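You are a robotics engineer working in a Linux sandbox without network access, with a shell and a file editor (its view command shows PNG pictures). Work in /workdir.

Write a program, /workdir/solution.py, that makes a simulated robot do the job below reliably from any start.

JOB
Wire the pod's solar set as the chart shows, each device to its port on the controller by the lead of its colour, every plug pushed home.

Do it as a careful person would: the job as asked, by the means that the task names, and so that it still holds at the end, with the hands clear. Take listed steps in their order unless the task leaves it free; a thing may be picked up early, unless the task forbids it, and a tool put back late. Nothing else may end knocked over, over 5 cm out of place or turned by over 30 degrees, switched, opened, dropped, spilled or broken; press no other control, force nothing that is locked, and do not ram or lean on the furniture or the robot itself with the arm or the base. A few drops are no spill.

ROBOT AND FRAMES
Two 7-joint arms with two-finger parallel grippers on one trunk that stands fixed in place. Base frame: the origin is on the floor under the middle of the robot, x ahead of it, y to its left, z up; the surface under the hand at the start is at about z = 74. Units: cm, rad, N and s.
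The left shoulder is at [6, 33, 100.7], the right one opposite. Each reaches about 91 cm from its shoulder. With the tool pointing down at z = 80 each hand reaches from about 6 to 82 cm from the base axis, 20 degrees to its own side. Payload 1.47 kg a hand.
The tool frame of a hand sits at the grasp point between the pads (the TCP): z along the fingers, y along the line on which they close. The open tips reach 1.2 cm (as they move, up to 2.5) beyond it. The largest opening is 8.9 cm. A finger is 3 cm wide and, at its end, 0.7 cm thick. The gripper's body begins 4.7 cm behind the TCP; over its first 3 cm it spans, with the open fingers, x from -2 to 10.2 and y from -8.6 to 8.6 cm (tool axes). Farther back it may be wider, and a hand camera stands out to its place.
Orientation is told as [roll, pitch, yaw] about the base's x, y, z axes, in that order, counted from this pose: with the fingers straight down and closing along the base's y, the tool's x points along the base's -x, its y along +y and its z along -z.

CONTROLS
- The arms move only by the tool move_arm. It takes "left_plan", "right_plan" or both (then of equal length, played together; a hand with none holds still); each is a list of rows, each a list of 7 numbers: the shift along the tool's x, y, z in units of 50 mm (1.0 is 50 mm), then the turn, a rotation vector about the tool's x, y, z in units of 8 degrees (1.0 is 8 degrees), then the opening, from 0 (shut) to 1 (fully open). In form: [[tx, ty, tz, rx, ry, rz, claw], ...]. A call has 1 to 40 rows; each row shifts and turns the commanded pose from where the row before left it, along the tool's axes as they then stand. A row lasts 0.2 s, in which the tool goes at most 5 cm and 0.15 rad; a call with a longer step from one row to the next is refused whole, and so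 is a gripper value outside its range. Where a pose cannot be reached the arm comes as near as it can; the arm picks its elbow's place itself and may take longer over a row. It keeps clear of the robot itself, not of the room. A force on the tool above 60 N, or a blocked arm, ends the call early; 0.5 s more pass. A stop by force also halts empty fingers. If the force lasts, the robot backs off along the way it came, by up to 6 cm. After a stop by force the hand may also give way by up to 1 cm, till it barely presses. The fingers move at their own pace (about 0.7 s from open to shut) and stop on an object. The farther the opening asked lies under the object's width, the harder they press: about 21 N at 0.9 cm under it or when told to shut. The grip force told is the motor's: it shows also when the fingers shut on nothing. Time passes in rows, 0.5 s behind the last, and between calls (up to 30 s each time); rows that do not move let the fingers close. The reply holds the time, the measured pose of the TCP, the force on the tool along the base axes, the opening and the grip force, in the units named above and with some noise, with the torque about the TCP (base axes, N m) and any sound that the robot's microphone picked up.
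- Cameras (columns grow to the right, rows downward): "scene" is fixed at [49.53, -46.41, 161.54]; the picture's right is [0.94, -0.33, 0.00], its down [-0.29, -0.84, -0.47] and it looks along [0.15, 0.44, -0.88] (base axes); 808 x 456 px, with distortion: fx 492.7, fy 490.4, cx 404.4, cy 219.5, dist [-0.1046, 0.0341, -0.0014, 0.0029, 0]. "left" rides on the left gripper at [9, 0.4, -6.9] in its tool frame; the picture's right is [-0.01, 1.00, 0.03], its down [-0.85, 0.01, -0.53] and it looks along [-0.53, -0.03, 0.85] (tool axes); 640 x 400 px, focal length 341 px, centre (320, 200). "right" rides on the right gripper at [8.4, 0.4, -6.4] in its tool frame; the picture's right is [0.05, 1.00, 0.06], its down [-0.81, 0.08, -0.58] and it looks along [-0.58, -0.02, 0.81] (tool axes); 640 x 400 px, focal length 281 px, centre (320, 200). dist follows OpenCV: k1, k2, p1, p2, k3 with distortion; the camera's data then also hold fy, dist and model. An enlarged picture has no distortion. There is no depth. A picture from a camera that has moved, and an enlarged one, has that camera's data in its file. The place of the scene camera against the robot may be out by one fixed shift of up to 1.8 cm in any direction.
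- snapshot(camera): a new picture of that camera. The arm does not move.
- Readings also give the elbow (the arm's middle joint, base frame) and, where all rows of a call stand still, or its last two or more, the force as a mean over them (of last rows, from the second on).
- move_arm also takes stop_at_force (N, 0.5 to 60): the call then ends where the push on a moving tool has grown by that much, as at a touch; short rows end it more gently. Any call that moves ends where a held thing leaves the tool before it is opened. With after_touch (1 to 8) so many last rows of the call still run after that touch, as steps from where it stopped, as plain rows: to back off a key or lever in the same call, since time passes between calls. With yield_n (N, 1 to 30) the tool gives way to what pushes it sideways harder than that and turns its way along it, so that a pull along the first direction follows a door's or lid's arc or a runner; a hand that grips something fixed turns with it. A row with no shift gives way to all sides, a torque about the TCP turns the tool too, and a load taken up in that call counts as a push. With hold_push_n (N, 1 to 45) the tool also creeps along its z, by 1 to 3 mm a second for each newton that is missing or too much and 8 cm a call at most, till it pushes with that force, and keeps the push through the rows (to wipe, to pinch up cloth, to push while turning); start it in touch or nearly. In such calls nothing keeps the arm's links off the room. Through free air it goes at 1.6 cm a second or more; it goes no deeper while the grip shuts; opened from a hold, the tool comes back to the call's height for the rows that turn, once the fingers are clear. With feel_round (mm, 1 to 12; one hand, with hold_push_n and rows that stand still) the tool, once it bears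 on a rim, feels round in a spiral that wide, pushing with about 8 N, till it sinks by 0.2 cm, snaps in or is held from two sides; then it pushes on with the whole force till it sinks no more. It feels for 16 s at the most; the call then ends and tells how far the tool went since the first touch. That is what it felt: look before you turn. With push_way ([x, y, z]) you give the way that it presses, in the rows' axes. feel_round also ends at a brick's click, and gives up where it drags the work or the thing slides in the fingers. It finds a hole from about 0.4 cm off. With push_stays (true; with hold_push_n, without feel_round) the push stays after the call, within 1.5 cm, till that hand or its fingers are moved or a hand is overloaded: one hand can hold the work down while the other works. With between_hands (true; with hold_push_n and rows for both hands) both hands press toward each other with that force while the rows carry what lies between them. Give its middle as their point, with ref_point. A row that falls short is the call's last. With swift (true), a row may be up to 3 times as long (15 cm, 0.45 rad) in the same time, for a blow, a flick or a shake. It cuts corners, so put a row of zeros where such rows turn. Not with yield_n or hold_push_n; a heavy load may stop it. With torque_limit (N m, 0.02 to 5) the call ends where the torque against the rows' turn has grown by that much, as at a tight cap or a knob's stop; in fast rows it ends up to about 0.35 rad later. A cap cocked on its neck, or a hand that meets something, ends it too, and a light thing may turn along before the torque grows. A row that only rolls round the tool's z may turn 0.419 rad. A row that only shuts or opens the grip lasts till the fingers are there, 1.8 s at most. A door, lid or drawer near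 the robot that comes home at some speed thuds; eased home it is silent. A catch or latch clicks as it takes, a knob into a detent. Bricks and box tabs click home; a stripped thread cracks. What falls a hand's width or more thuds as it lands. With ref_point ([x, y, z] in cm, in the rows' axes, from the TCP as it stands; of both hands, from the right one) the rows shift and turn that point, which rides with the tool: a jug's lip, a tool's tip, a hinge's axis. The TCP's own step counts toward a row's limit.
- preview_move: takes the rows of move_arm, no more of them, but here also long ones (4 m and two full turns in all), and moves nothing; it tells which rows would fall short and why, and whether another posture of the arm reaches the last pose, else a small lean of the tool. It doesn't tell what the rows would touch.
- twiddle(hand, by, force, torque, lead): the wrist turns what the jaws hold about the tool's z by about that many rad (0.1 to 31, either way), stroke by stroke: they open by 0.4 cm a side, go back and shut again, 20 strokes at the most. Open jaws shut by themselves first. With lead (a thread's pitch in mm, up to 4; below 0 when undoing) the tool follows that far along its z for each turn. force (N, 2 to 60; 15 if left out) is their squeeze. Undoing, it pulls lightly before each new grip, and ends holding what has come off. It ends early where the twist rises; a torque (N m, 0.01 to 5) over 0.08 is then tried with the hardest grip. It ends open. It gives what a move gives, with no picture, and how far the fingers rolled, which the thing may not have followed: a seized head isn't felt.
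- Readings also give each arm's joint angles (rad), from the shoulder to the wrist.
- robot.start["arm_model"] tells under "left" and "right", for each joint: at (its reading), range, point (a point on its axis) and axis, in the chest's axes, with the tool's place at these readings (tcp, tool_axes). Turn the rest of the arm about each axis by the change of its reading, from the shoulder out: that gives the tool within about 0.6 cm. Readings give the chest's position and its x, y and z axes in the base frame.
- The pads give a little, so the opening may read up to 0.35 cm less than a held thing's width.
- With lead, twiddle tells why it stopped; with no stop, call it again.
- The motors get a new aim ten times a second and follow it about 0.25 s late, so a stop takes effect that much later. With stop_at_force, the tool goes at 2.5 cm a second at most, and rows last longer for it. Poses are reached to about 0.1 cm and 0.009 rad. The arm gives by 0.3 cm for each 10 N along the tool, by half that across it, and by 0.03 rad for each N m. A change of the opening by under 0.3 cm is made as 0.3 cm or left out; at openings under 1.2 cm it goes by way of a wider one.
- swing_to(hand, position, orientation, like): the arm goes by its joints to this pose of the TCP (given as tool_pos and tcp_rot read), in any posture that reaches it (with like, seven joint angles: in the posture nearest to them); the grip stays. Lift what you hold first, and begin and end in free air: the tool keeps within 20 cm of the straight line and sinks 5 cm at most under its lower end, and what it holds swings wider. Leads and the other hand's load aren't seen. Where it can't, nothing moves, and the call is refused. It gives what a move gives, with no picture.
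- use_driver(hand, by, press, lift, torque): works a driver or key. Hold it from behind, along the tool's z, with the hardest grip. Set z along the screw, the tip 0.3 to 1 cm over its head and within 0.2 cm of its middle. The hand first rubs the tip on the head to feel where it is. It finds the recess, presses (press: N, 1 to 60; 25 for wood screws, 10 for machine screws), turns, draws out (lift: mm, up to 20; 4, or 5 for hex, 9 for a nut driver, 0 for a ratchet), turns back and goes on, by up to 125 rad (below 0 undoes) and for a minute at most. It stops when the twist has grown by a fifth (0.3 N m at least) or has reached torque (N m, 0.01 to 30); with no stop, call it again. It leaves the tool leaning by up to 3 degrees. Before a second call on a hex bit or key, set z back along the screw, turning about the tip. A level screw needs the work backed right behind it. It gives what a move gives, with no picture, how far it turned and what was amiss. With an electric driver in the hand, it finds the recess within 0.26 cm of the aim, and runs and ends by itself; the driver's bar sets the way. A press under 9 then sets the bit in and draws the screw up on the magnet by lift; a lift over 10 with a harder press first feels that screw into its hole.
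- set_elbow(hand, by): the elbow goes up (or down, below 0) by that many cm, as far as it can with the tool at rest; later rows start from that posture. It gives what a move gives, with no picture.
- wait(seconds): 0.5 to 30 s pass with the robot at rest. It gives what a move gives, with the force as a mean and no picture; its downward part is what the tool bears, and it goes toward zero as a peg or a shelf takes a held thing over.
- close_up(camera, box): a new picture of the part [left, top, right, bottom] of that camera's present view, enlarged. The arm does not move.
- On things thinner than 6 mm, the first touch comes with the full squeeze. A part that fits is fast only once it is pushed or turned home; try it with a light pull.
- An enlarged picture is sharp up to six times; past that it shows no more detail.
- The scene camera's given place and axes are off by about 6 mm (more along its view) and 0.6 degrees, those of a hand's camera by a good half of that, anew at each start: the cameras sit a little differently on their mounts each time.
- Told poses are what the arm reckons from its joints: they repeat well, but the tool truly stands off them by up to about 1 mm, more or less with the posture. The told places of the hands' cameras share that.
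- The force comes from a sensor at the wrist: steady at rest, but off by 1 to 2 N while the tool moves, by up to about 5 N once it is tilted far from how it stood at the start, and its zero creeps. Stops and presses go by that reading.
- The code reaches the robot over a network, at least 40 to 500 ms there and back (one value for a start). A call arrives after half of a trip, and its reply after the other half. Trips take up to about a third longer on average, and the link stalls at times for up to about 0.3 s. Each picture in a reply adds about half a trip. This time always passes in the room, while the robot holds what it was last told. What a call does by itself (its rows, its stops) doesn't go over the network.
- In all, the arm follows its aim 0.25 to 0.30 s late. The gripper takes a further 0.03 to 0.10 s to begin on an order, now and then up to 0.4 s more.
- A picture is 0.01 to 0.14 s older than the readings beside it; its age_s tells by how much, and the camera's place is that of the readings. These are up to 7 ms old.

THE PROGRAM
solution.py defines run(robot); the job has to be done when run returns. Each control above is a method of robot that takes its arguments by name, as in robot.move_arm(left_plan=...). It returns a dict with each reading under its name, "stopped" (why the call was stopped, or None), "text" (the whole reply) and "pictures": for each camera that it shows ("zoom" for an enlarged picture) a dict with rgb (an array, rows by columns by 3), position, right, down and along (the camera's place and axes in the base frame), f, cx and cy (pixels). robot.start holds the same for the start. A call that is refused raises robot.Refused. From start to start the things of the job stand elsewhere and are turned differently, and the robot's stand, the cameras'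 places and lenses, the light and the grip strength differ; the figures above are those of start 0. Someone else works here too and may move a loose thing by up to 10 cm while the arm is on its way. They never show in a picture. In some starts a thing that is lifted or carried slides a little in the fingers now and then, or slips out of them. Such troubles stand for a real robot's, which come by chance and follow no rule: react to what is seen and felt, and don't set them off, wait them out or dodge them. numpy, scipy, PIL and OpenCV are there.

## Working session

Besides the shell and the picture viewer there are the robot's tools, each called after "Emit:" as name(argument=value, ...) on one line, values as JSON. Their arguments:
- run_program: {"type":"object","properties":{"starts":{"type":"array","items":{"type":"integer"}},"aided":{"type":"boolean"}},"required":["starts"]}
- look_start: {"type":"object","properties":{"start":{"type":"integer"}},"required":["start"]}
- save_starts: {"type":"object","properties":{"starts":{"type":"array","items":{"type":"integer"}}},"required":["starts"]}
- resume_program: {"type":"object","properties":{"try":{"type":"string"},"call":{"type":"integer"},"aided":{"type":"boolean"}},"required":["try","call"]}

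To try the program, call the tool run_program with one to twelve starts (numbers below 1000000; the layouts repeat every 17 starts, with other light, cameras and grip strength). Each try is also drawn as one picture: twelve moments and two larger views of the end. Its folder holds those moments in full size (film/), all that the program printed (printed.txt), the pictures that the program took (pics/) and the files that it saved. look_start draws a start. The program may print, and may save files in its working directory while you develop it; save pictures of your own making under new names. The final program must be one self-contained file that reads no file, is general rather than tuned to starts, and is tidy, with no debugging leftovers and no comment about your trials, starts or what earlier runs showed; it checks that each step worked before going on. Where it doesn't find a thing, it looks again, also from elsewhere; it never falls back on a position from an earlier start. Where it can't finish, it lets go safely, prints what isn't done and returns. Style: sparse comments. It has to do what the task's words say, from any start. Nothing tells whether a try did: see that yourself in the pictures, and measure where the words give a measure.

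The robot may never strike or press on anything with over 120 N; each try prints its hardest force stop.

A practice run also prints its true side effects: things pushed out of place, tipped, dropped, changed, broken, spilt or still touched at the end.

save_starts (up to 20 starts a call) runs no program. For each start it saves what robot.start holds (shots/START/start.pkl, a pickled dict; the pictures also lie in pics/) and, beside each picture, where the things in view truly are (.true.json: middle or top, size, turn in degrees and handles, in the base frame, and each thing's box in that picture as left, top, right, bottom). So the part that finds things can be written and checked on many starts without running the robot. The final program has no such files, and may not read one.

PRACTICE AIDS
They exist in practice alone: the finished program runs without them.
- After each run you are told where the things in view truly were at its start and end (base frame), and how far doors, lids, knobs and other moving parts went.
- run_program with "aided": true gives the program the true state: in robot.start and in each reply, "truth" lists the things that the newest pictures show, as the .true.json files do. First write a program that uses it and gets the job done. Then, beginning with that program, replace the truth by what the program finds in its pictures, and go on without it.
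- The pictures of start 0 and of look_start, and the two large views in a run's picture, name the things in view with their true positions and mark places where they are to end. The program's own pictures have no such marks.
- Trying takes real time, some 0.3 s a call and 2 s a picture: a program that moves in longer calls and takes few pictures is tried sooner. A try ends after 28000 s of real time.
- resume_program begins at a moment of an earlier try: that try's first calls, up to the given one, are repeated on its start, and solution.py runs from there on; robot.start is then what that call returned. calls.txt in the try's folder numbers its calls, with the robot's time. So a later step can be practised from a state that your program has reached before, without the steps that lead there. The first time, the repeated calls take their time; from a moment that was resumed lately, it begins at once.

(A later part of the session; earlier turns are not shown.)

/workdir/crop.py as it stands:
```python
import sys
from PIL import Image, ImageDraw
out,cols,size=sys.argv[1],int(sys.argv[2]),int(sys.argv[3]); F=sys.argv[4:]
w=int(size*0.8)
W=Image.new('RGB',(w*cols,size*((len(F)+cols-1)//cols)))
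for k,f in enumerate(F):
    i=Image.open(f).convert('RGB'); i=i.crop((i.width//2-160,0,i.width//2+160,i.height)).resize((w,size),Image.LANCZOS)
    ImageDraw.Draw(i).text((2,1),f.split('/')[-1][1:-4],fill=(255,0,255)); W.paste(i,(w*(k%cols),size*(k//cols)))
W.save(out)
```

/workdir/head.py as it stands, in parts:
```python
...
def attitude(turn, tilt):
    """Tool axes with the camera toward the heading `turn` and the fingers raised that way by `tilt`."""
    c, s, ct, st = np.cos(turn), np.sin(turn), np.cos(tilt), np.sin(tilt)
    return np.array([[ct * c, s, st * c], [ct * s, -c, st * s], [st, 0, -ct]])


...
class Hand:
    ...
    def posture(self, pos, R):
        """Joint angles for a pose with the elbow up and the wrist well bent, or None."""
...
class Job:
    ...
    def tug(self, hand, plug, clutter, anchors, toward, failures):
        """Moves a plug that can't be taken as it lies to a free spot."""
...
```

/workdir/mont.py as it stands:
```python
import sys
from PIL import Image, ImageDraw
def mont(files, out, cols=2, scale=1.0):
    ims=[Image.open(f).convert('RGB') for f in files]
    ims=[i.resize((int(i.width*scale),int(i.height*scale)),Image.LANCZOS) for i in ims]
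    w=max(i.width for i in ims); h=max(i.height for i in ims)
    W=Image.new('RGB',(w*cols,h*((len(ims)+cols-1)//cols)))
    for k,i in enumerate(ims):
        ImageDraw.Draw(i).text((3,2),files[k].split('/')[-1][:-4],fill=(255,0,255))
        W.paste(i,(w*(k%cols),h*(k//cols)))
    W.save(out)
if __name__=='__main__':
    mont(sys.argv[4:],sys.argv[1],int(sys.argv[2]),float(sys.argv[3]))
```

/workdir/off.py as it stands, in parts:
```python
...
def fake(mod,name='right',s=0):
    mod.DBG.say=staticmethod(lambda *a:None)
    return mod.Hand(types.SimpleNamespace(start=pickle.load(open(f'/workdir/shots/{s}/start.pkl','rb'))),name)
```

View /workdir/v/a.png

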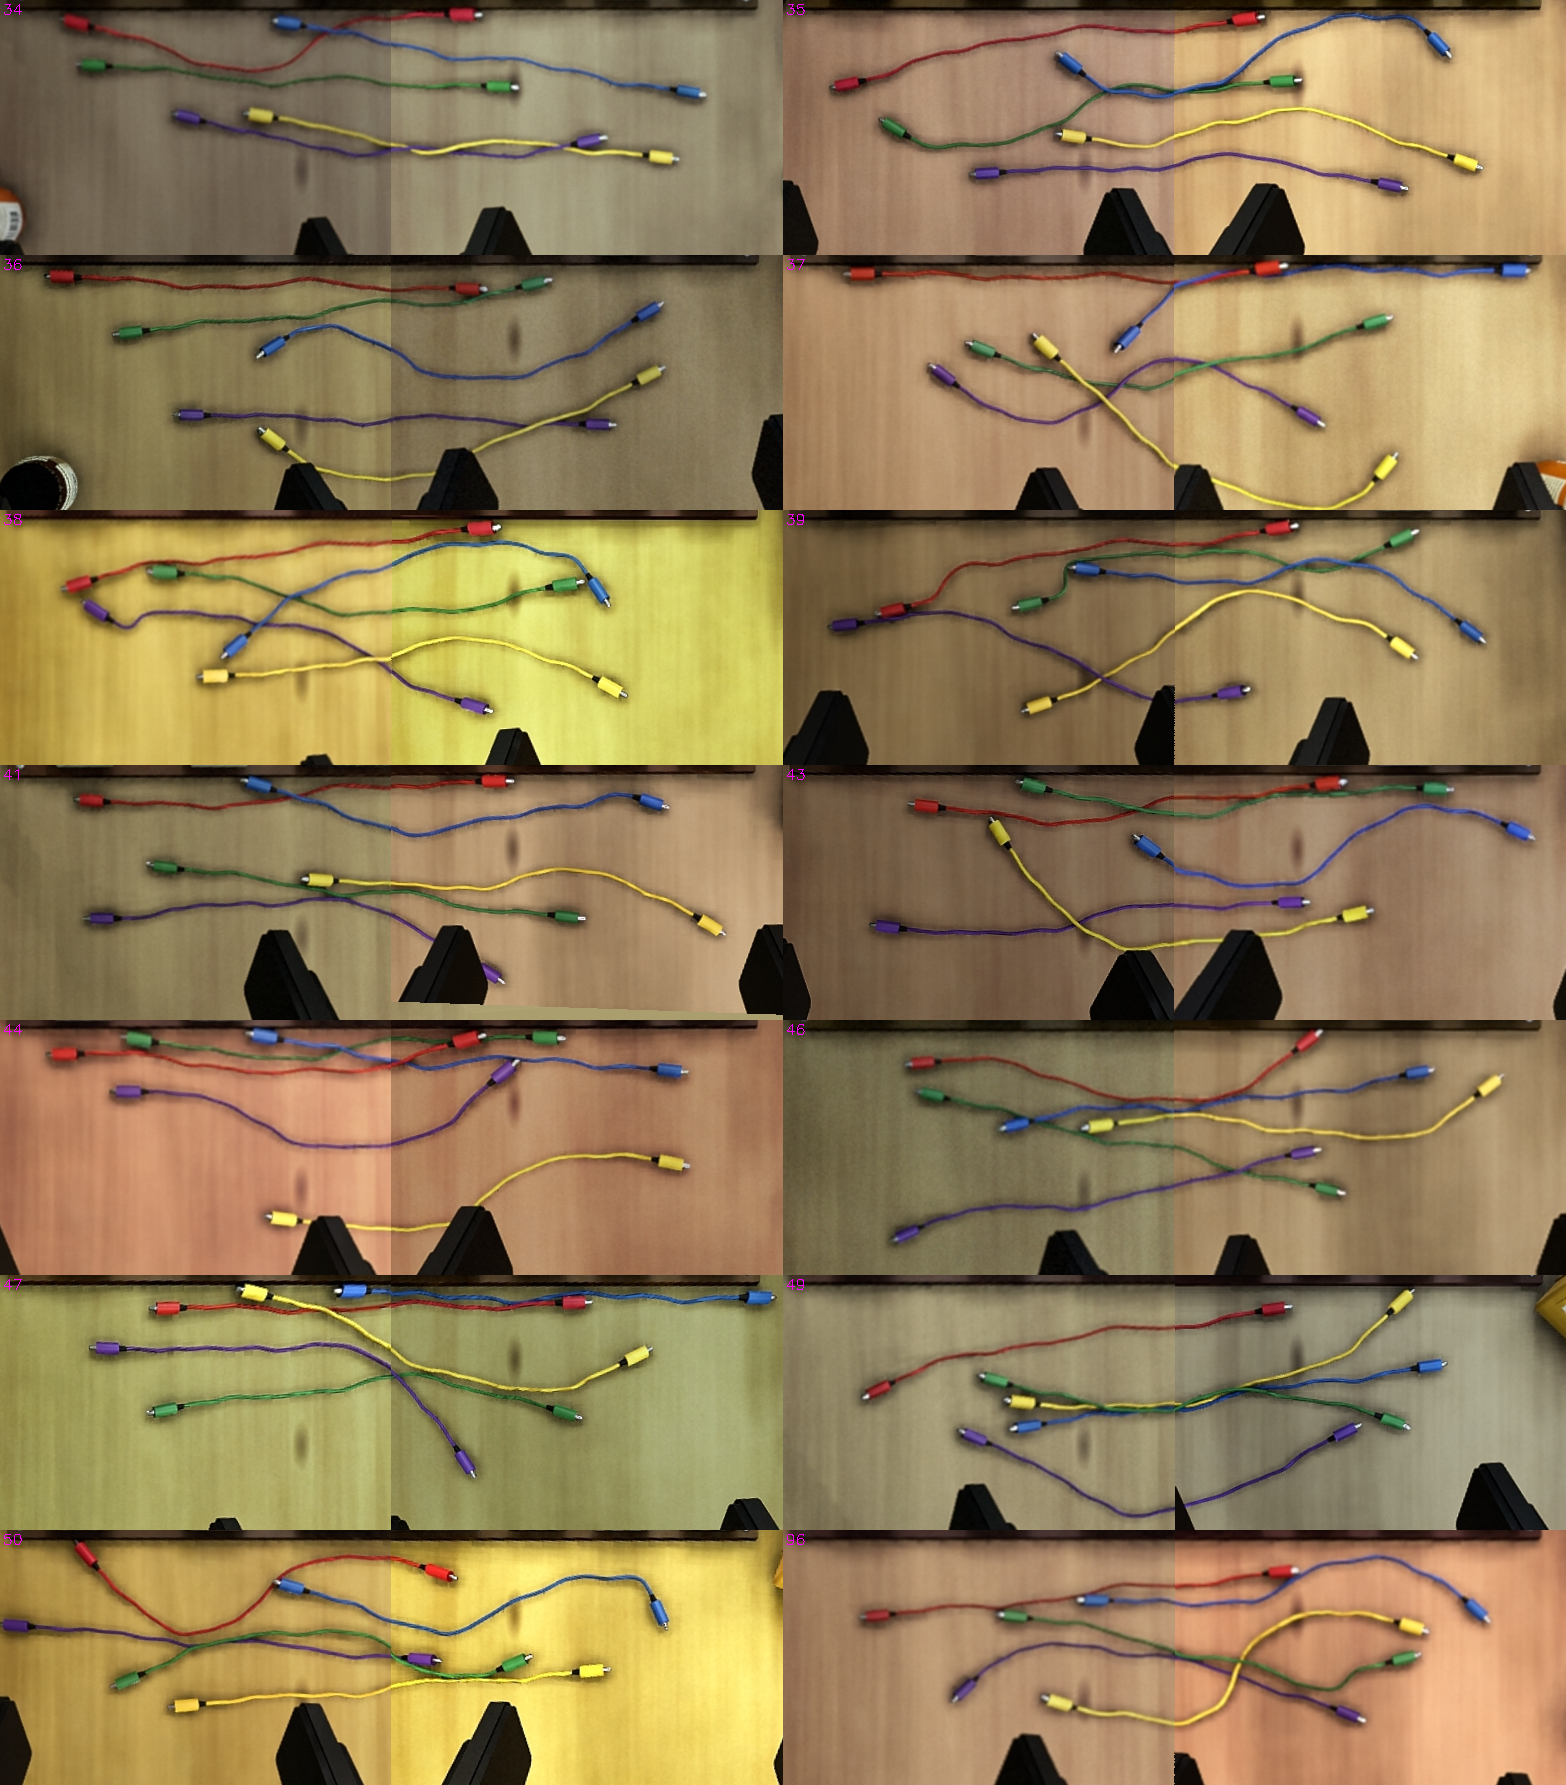

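```bash
cd /workdir && python3 -c "import mujoco" 2>&1 | tail -1; ls runs/014_start36/pics | grep -c png; ls runs/014_start36/*.png | wc -l; ./seg 014_start36 164 173; ./seg 014_start34 320 327;  ./seg 014_start34 338 345; A=runs/014_start36; B=runs/014_start34; python3 mont.py v/a.png 3 0.7 $A/p0164_*.png $A/p0168*.png $A/p0169*.png $B/p0320*.png $B/p0323*.png $B/p0324*.png $B/p0338*.png $B/p0341*.png $B/p0342*.png $B/p0356*.png $B/p0359*.png $B/p0360*.png
```

```text
215
212
[164] CLOSE red [ 59.89 -12.87  74.81] [-0.1  -0.99  0.03] 0.85 front 5.8
[164]    TRUE [59.9, -12.8, 74.9] tilt 90 [74.2, 75.6] in tool [ 2.44  0.09 12.86]
[164] PLAN right 0 chosen True crowded True outlying False failures 1
[164] TUG [1.9  0.   2.31] 1.9213168443396917 [ -4.33 -12.75   0.  ]
[165]  R [ 59.11 -14.67  78.31] [84.   0.2] F [ 0.4  0.2 -0.6] w 2.09 0.0
[166]  R [ 59.02 -14.67  77.33] [84.   0.3] F [-0.5 -0.3  0.9] w 1.8 0.1
[166]      > stopped in row 13 (right hand): the force on the tool changed by as much as was asked; the commanded pose now lies on the row's line, as far along as the tool got
[167]  R [ 59.05 -14.68  77.37] [84.1  0. ] F [ 0.3 -0.1 -0.2] w 1.8 0.1
[167] PINCH 0.28882064820366793 [-0.07  0.01 -0.  ]
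[170]  R [ 58.95 -14.65  77.49] [84.  0.] F [ 0.4 -0.2 -0.5] w 1.8 0.0
[171]  R [ 59.01 -14.68  77.34] [84.  0.] F [ 0.2 -0.4  0.7] w 1.8 0.0
[171]      > stopped in row 5 (right hand): the force on the tool changed by as much as was asked; the commanded pose now lies on the row's line, as far along as the tool got
[172]  R [ 59.01 -14.67  77.35] [84.1 -0.4] F [0.2 0.3 0.1] w 1.8 0.2
[173]  R [ 59.12 -14.61  77.78] [84.1 -0.2] F [-0.5 -0.4  5.8] w 0.0 17.9
[173] SETBACK the fingers closed on nothing
[320] CLOSE blue [65.93 14.48 74.75] [-0.01  1.    0.04] 0.88 front 4.0
[320]    TRUE [66.0, 14.4, 74.7] tilt 90 [73.8, 75.6] in tool [ 2.3  -0.09 12.92]
[320] PLAN left 2 chosen True crowded True outlying False failures 0
[320] TUG [-0.   -0.01  2.27] 1.9001963631928547 [ -4.98 -11.98  -0.04]
[321]  L [65.34 14.52 78.24] [-94.5   0.1] F [ 0.4 -0.6  0.3] w 1.89 0.0
[322]  L [65.36 14.56 77.06] [-94.4   0.1] F [ 1.  -0.5  3.1] w 1.92 1.0
[322] PINCH 0.11071003829346182 [-1.88  0.14 -0.  ]
[325]  L [63.55 14.58 77.33] [-94.3   0.3] F [ 1.5 -0.6  5.1] w 1.96 1.4
[326]  L [63.62 14.59 77.32] [-94.4   0.2] F [1.8 0.1 5.5] w 1.96 1.8
[327]  L [63.56 14.52 77.57] [-94.4   0.1] F [-1.   0.2  9.7] w 0.0 17.0
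[327] SETBACK the fingers closed on nothing
[338] CLOSE blue [65.08 14.51 74.75] [-0.07  1.    0.05] 0.97 front 4.8
[338]    TRUE [65.2, 14.5, 74.7] tilt 91 [73.8, 75.7] in tool [ 2.43 -0.28 12.91]
[338] PLAN left 2 chosen True crowded True outlying False failures 1
[338] TUG [-0.   -0.01  2.28] 1.9001963631928547 [ -4.12 -12.01  -0.03]
[339]  L [64.48 14.52 78.2 ] [-94.5   0.1] F [ 0.5 -0.4  0.2] w 1.81 0.0
[340]  L [64.41 14.59 76.87] [-94.5   0.1] F [ 0.6 -0.3  0.2] w 1.81 0.1
[340] PINCH -0.0792899617065359 [-1.03  0.08 -0.  ]
[343]  L [63.54 14.59 77.15] [-94.5   0.2] F [ 1.6 -0.6  2.8] w 1.85 1.6
[344]  L [63.58 14.6  77.11] [-94.5   0.2] F [ 1.8 -0.2  3. ] w 1.85 0.6
[345]  L [63.62 14.59 77.57] [-94.6   0. ] F [0.  0.1 9.3] w 0.0 17.2
[345] SETBACK the fingers closed on nothing
```

View /workdir/v/a.png

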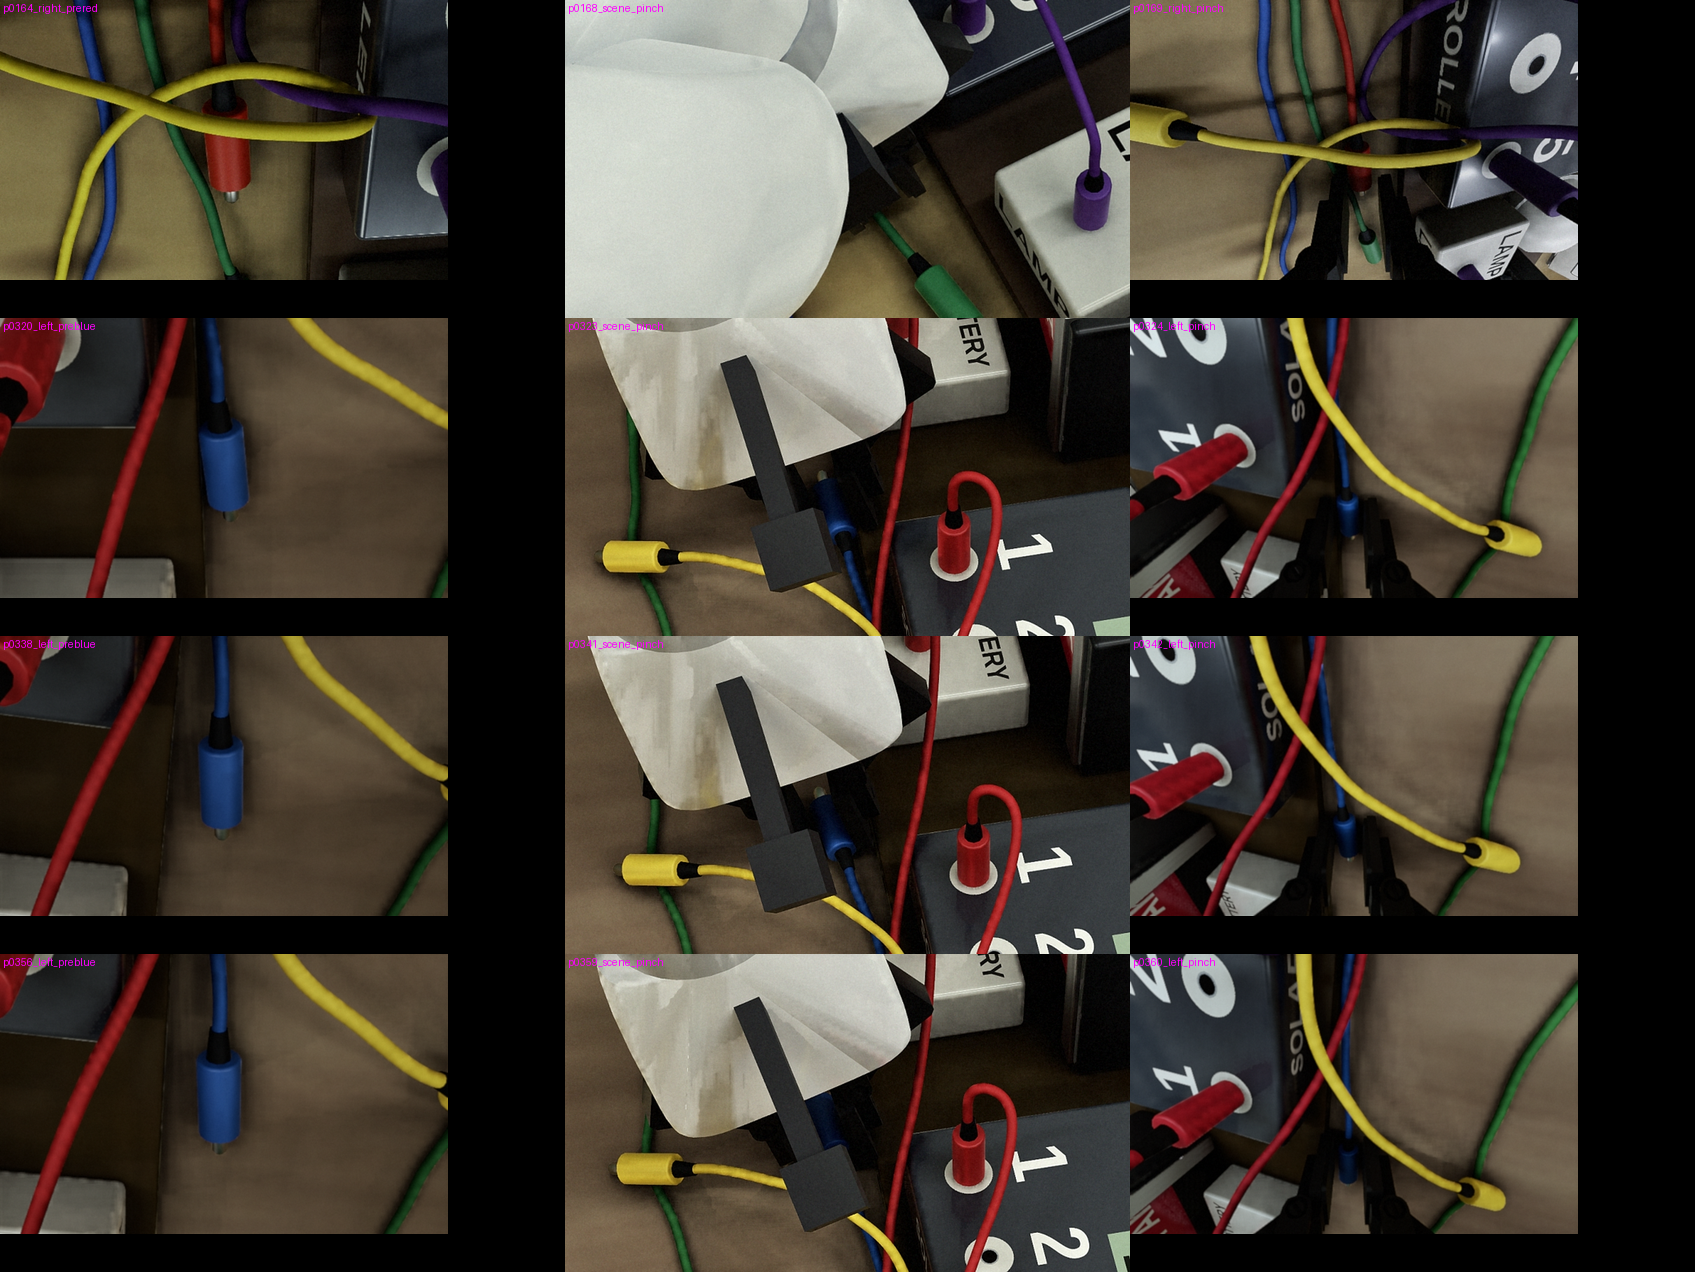

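```bash
cd /workdir
cat > t_hi.py <<'E'
import head,off
from head import *
for n in ('left','right'):
    h=off.fake(head,n)
    if n=='left': print(h.model['range'].T)
    for x in (48,58):
      for y in (38,15,-10):
        for z in (100,115,130):
            o=[]
            for hd,t in ((-90,-15),(-90,20),(-45,20),(0,20),(0,45),(0,75)):
                q=h.posture(np.array([x,y*h.side,z],float),attitude(np.radians(hd)*h.side,np.radians(t)))
                o.append('      ---      ' if q is None else '%4.1f %4.1f %4.1f '%(q[3],q[4],q[5]))
            if n=='left' or x==48: print(n[0],x,'%3d'%y,z,'|'.join(o))
E
python3 t_hi.py
```

```text
[[-3.05 -2.02 -3.05 -0.05 -3.05 -1.66 -3.05]
 [ 3.05  2.06  3.05  3.16  3.05  3.11  3.05]]
l 48  38 100  2.2 -0.2  1.2 | 2.1  0.4  1.3 | 2.3  0.4  1.0 | 2.5  0.2  0.8 |      ---      |      ---      
l 48  38 115  1.7 -0.2  1.6 | 1.6  0.4  1.7 | 1.9  0.4  1.4 | 2.1  0.2  1.2 | 2.5  0.5  0.7 |      ---      
l 48  38 130  0.9 -0.3  2.1 | 0.7  0.4  2.2 | 1.2  0.3  1.8 | 1.4  0.1  1.6 | 2.0  0.4  1.1 | 2.4  0.9  0.4 
l 48  15 100  1.9 -0.2  1.3 | 2.1  0.4  1.1 | 2.3  0.3  0.8 | 2.3 -0.1  0.8 | 2.6 -0.8  0.3 | 2.7 -2.2  0.6 
l 48  15 115  1.4 -0.2  1.8 | 1.7  0.4  1.5 | 1.9  0.2  1.2 | 1.9 -0.1  1.2 | 2.3 -0.4  0.7 | 2.6 -1.6  0.3 
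l 48  15 130       ---      | 0.9  0.3  2.0 | 1.3  0.2  1.7 | 1.3 -0.1  1.7 | 1.8 -0.3  1.1 | 2.3 -0.9  0.4 
l 48 -10 100  0.9 -0.3  1.7 | 1.7  0.3  1.0 | 1.8 -0.1  0.8 | 1.7 -0.4  1.0 | 2.0 -1.0  0.8 | 2.1 -1.7  1.1 
l 48 -10 115       ---      | 1.3  0.2  1.4 | 1.4 -0.0  1.2 | 1.2 -0.3  1.4 | 1.7 -0.8  1.1 | 2.0 -1.5  1.0 
l 48 -10 130       ---      |      ---      |      ---      |      ---      | 1.1 -0.7  1.4 | 1.6 -1.3  1.1 
l 58  38 100  1.8 -0.3  1.2 | 1.7  0.3  1.3 | 2.0  0.4  1.0 | 2.2  0.1  0.7 |      ---      |      ---      
l 58  38 115  1.3 -0.3  1.7 | 1.2  0.3  1.7 | 1.6  0.3  1.4 | 1.8  0.1  1.2 | 2.2  0.3  0.5 |      ---      
l 58  38 130       ---      |      ---      | 0.6  0.2  2.0 | 1.0  0.0  1.7 | 1.7  0.2  0.9 |      ---      
l 58  15 100  1.5 -0.3  1.4 | 1.8  0.3  1.1 | 2.0  0.2  0.8 | 2.0 -0.2  0.8 |      ---      | 2.4 -2.4  0.6 
l 58  15 115  0.8 -0.3  1.9 | 1.3  0.3  1.5 | 1.6  0.2  1.2 | 1.6 -0.1  1.2 | 2.1 -0.4  0.6 | 2.3 -1.9  0.3 
l 58  15 130       ---      |      ---      | 0.7  0.1  1.8 | 0.7 -0.2  1.8 | 1.6 -0.3  1.0 | 2.1 -1.0  0.3 
l 58 -10 100       ---      | 1.3  0.2  1.1 | 1.5 -0.1  0.9 | 1.3 -0.4  1.1 | 1.7 -1.0  0.7 | 1.9 -1.8  0.9 
l 58 -10 115       ---      |      ---      | 0.9 -0.1  1.3 | 0.6 -0.4  1.6 | 1.4 -0.8  1.0 | 1.7 -1.6  0.9 
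l 58 -10 130       ---      |      ---      |      ---      |      ---      |      ---      | 1.4 -1.3  1.0 
r 48  38 100  2.2 -0.2  1.2 | 2.1  0.4  1.3 | 2.3  0.4  1.0 | 2.5  0.2  0.8 |      ---      |      ---      
r 48  38 115  1.7 -0.2  1.6 | 1.6  0.4  1.7 | 1.9  0.4  1.4 | 2.1  0.2  1.2 | 2.5  0.5  0.7 |      ---      
r 48  38 130  0.9 -0.3  2.1 | 0.7  0.4  2.2 | 1.2  0.3  1.8 | 1.4  0.1  1.6 | 2.0  0.4  1.1 | 2.4  0.9  0.4 
r 48  15 100  1.9 -0.2  1.3 | 2.1  0.4  1.1 | 2.3  0.3  0.8 | 2.3 -0.1  0.8 | 2.6 -0.8  0.3 | 2.7 -2.2  0.6 
r 48  15 115  1.4 -0.2  1.8 | 1.7  0.4  1.5 | 1.9  0.2  1.2 | 1.9 -0.1  1.2 | 2.3 -0.4  0.7 | 2.6 -1.6  0.3 
r 48  15 130       ---      | 0.9  0.3  2.0 | 1.3  0.2  1.7 | 1.3 -0.1  1.7 | 1.8 -0.3  1.1 | 2.3 -0.9  0.4 
r 48 -10 100  1.0 -0.3  1.7 | 1.7  0.3  1.0 | 1.8 -0.1  0.8 | 1.7 -0.4  1.0 | 2.0 -1.0  0.8 | 2.1 -1.7  1.1 
r 48 -10 115       ---      | 1.3  0.2  1.4 | 1.4 -0.0  1.2 | 1.2 -0.3  1.4 | 1.7 -0.8  1.0 | 2.0 -1.5  1.0 
r 48 -10 130       ---      |      ---      |      ---      |      ---      | 1.1 -0.7  1.4 | 1.6 -1.3  1.1 
```

```bash
cd /workdir && python3 crop.py v/a.png 8 280 runs/014_start34/*held*.png runs/014_start36/*held*.png runs/014_start34/p0489*png runs/014_start34/p0642*png runs/014_start36/p0673*png
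```

```text
(no output)
```

View /workdir/v/a.png

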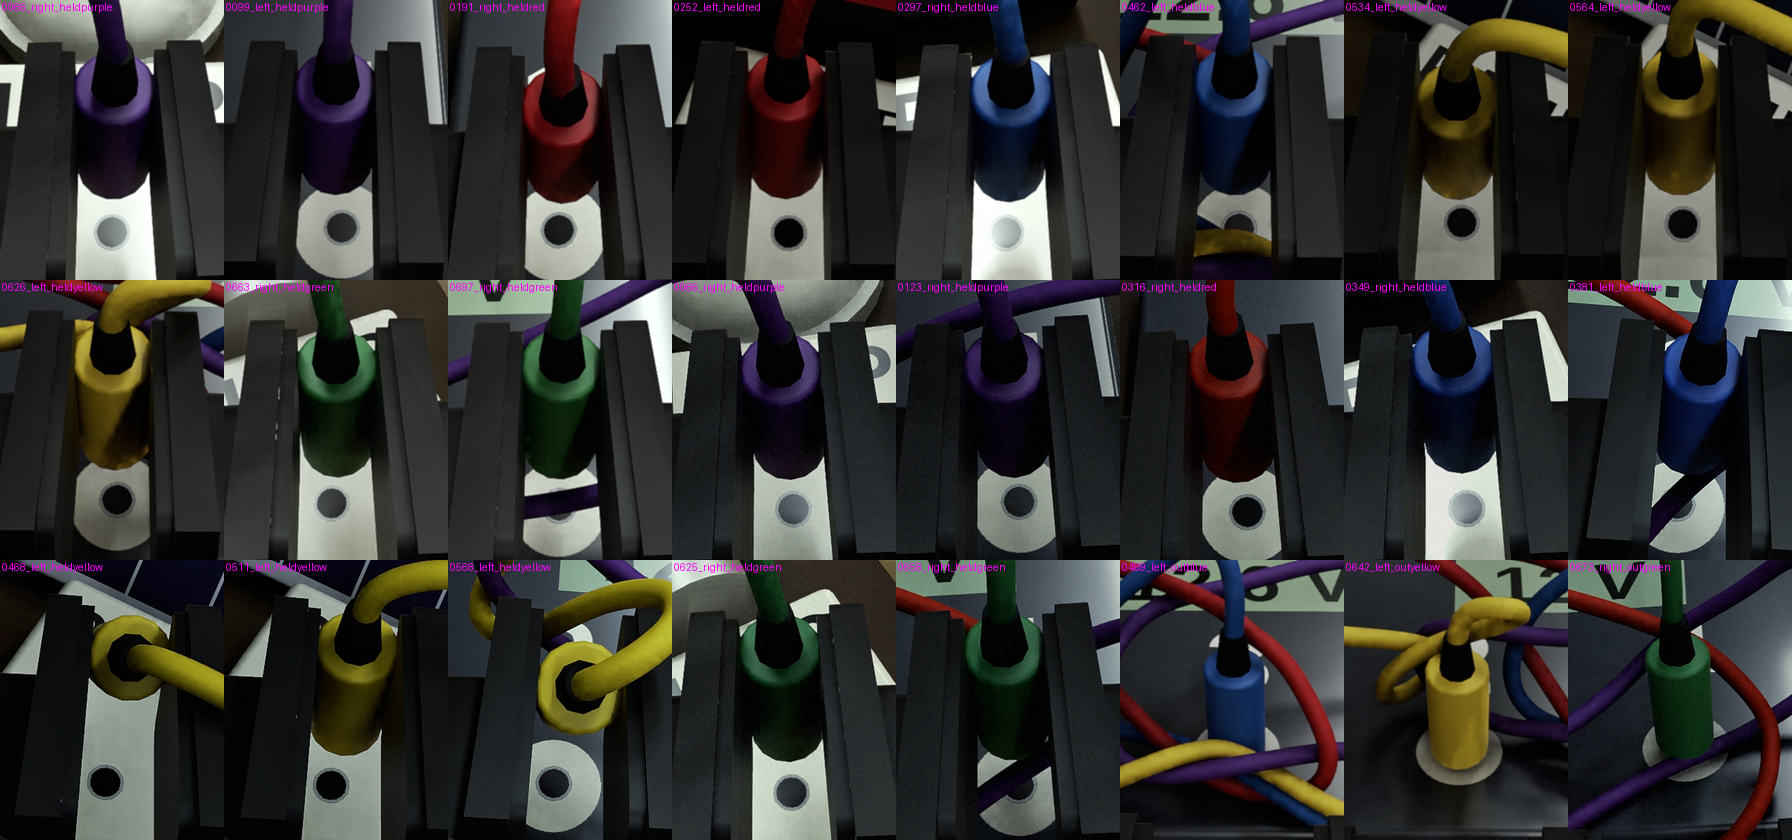

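```bash
cd /workdir && ./seg 014_start34 69 79 | grep -E "PRESS|TRUE|>|STAND|CONT|EAS" | cut -c1-90; for r in 34 36; do grep -E "PRESS|snap|DONE" runs/014_start$r/log.txt | awk '/PRESS/{gsub(/[\[\]]/," "); printf "%s/%s ", $5,$8} /snap/{printf "SNAP "} /DONE/{print $3,$4}'; done
```

```text
[69]    TRUE [67.7, -17.1, 80.0] tilt 1 [77.7, 82.2] in tool [-0.31 -0.02  2.46]
[69]    CONTACT [ 0.06  0.08 -0.25] [1.1 2.  1.9]
[70]    TRUE [67.7, -17.1, 79.9] tilt 1 [77.7, 82.1] in tool [-0.33  0.01  2.45]
[70]    EASED [ 0.07  0.11 -0.34] [-0.4  1.5  3.3]
[71]    TRUE [67.7, -17.1, 79.8] tilt 1 [77.6, 82.0] in tool [-0.31  0.02  2.46]
[71]    PRESS [-0.02  0.01 -0.12] [-0.8  0.8  6.9]
[72]    TRUE [67.7, -17.1, 79.7] tilt 1 [77.5, 81.9] in tool [-0.33 -0.01  2.47]
[72]    PRESS [-0.02 -0.01 -0.19] [-0.1  1.   8.9]
[73]    TRUE [67.7, -17.1, 79.6] tilt 1 [77.4, 81.8] in tool [-0.32  0.02  2.46]
[73]    PRESS [-0.01  0.02 -0.31] [-1.   0.6 12.9]
[74]      > heard: snap
[74]    TRUE [67.7, -17.1, 79.3] tilt 1 [77.0, 81.5] in tool [-0.32  0.02  2.45]
[74]    PRESS [ 0.01  0.   -0.59] [ 0.9  0.3 12.2]
[75]    TRUE [67.7, -17.1, 79.2] tilt 1 [76.9, 81.4] in tool [-0.28  0.03  2.47]
[75]    PRESS [-0.03  0.02 -0.73] [ 0.9 -0.2 14.6]
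[76]    TRUE [67.7, -17.1, 79.2] tilt 1 [76.9, 81.4] in tool [-0.29  0.02  2.46]
[79] STAND 1.00 gap -0.09 [-0.02  0.   -1.  ]
[79]    TRUE [67.7, -17.1, 79.2] tilt 0 [77.0, 81.4] in tool [-0.51  0.    8.52]
-0.12/6.9 -0.19/8.9 -0.31/12.9 SNAP -0.59/12.2 -0.73/14.6 purple 7
-0.07/5.9 -0.2/8.3 -0.32/11.4 -0.54/10.3 SNAP -0.66/12.1 -0.67/15.4 purple 4
-0.08/5.8 -0.09/8.6 -0.12/11.3 -0.17/14.4 -0.21/17.7 -0.25/20.3 -0.34/22.6 -0.78/22. -0.8/26.5 -0.01/5.9 -0.01/8. -0.03/12.3 SNAP -0.37/11.8 -0.39/15.2 red 0
-0.12/6.2 -0.27/9.2 SNAP -0.55/8. -0.63/11.8 red 6
-0.05/6.7 -0.15/9.9 -0.28/13.4 SNAP -0.62/13. -0.7/17.5 blue 8
-0.1/7. -0.15/10.3 -0.2/13.2 -0.24/16.7 -0.3/20.5 -0.33/23.3 -0.35/26.6 0./2.8 0./7.1 -0.02/10. SNAP -0.35/10.2 -0.44/13.2 blue 2
-0.12/7.8 -0.18/10.4 -0.39/12. SNAP -0.64/12.4 -0.66/16. yellow 5
-0.1/7. -0.18/10.1 -0.27/13.2 -0.33/16. -0.54/19. -0.79/19.5 -0.9/23.2 -0.92/27.5 yellow 1
-0.05/7.5 -0.14/9.8 -0.25/12.6 SNAP -0.65/13.3 -0.76/16.8 green 9
-0.05/6. -0.17/7.5 -0.25/10.8 -0.32/13.5 SNAP -0.6/13.7 -0.67/17.2 green 3
-0.14/6.8 -0.32/7.7 SNAP -0.6/9.2 -0.81/13.3 purple 7
-0.14/5.9 -0.34/8.5 SNAP -0.6/8.6 -0.72/13.1 purple 4
-0.12/4.8 -0.26/7.5 -0.36/11.2 SNAP -0.65/10.7 -0.77/14. red 0
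-0.1/6.3 -0.32/7.8 SNAP -0.59/8.1 -0.79/12.2 blue 8
-0.12/6. -0.23/8.2 -0.46/8.6 SNAP -0.51/13.5 -0.56/16.5 blue 2
-0.11/6.9 -0.34/8. SNAP -0.6/9.4 -0.73/13.6 yellow 5
-0.14/5.7 -0.26/8.6 SNAP -0.63/8.2 -0.82/10.3 green 9
-0.1/5.2 -0.17/8.2 -0.22/12. -0.28/15.9 -0.32/19.5 -0.33/22.9 -0.4/27.8 green 3
```

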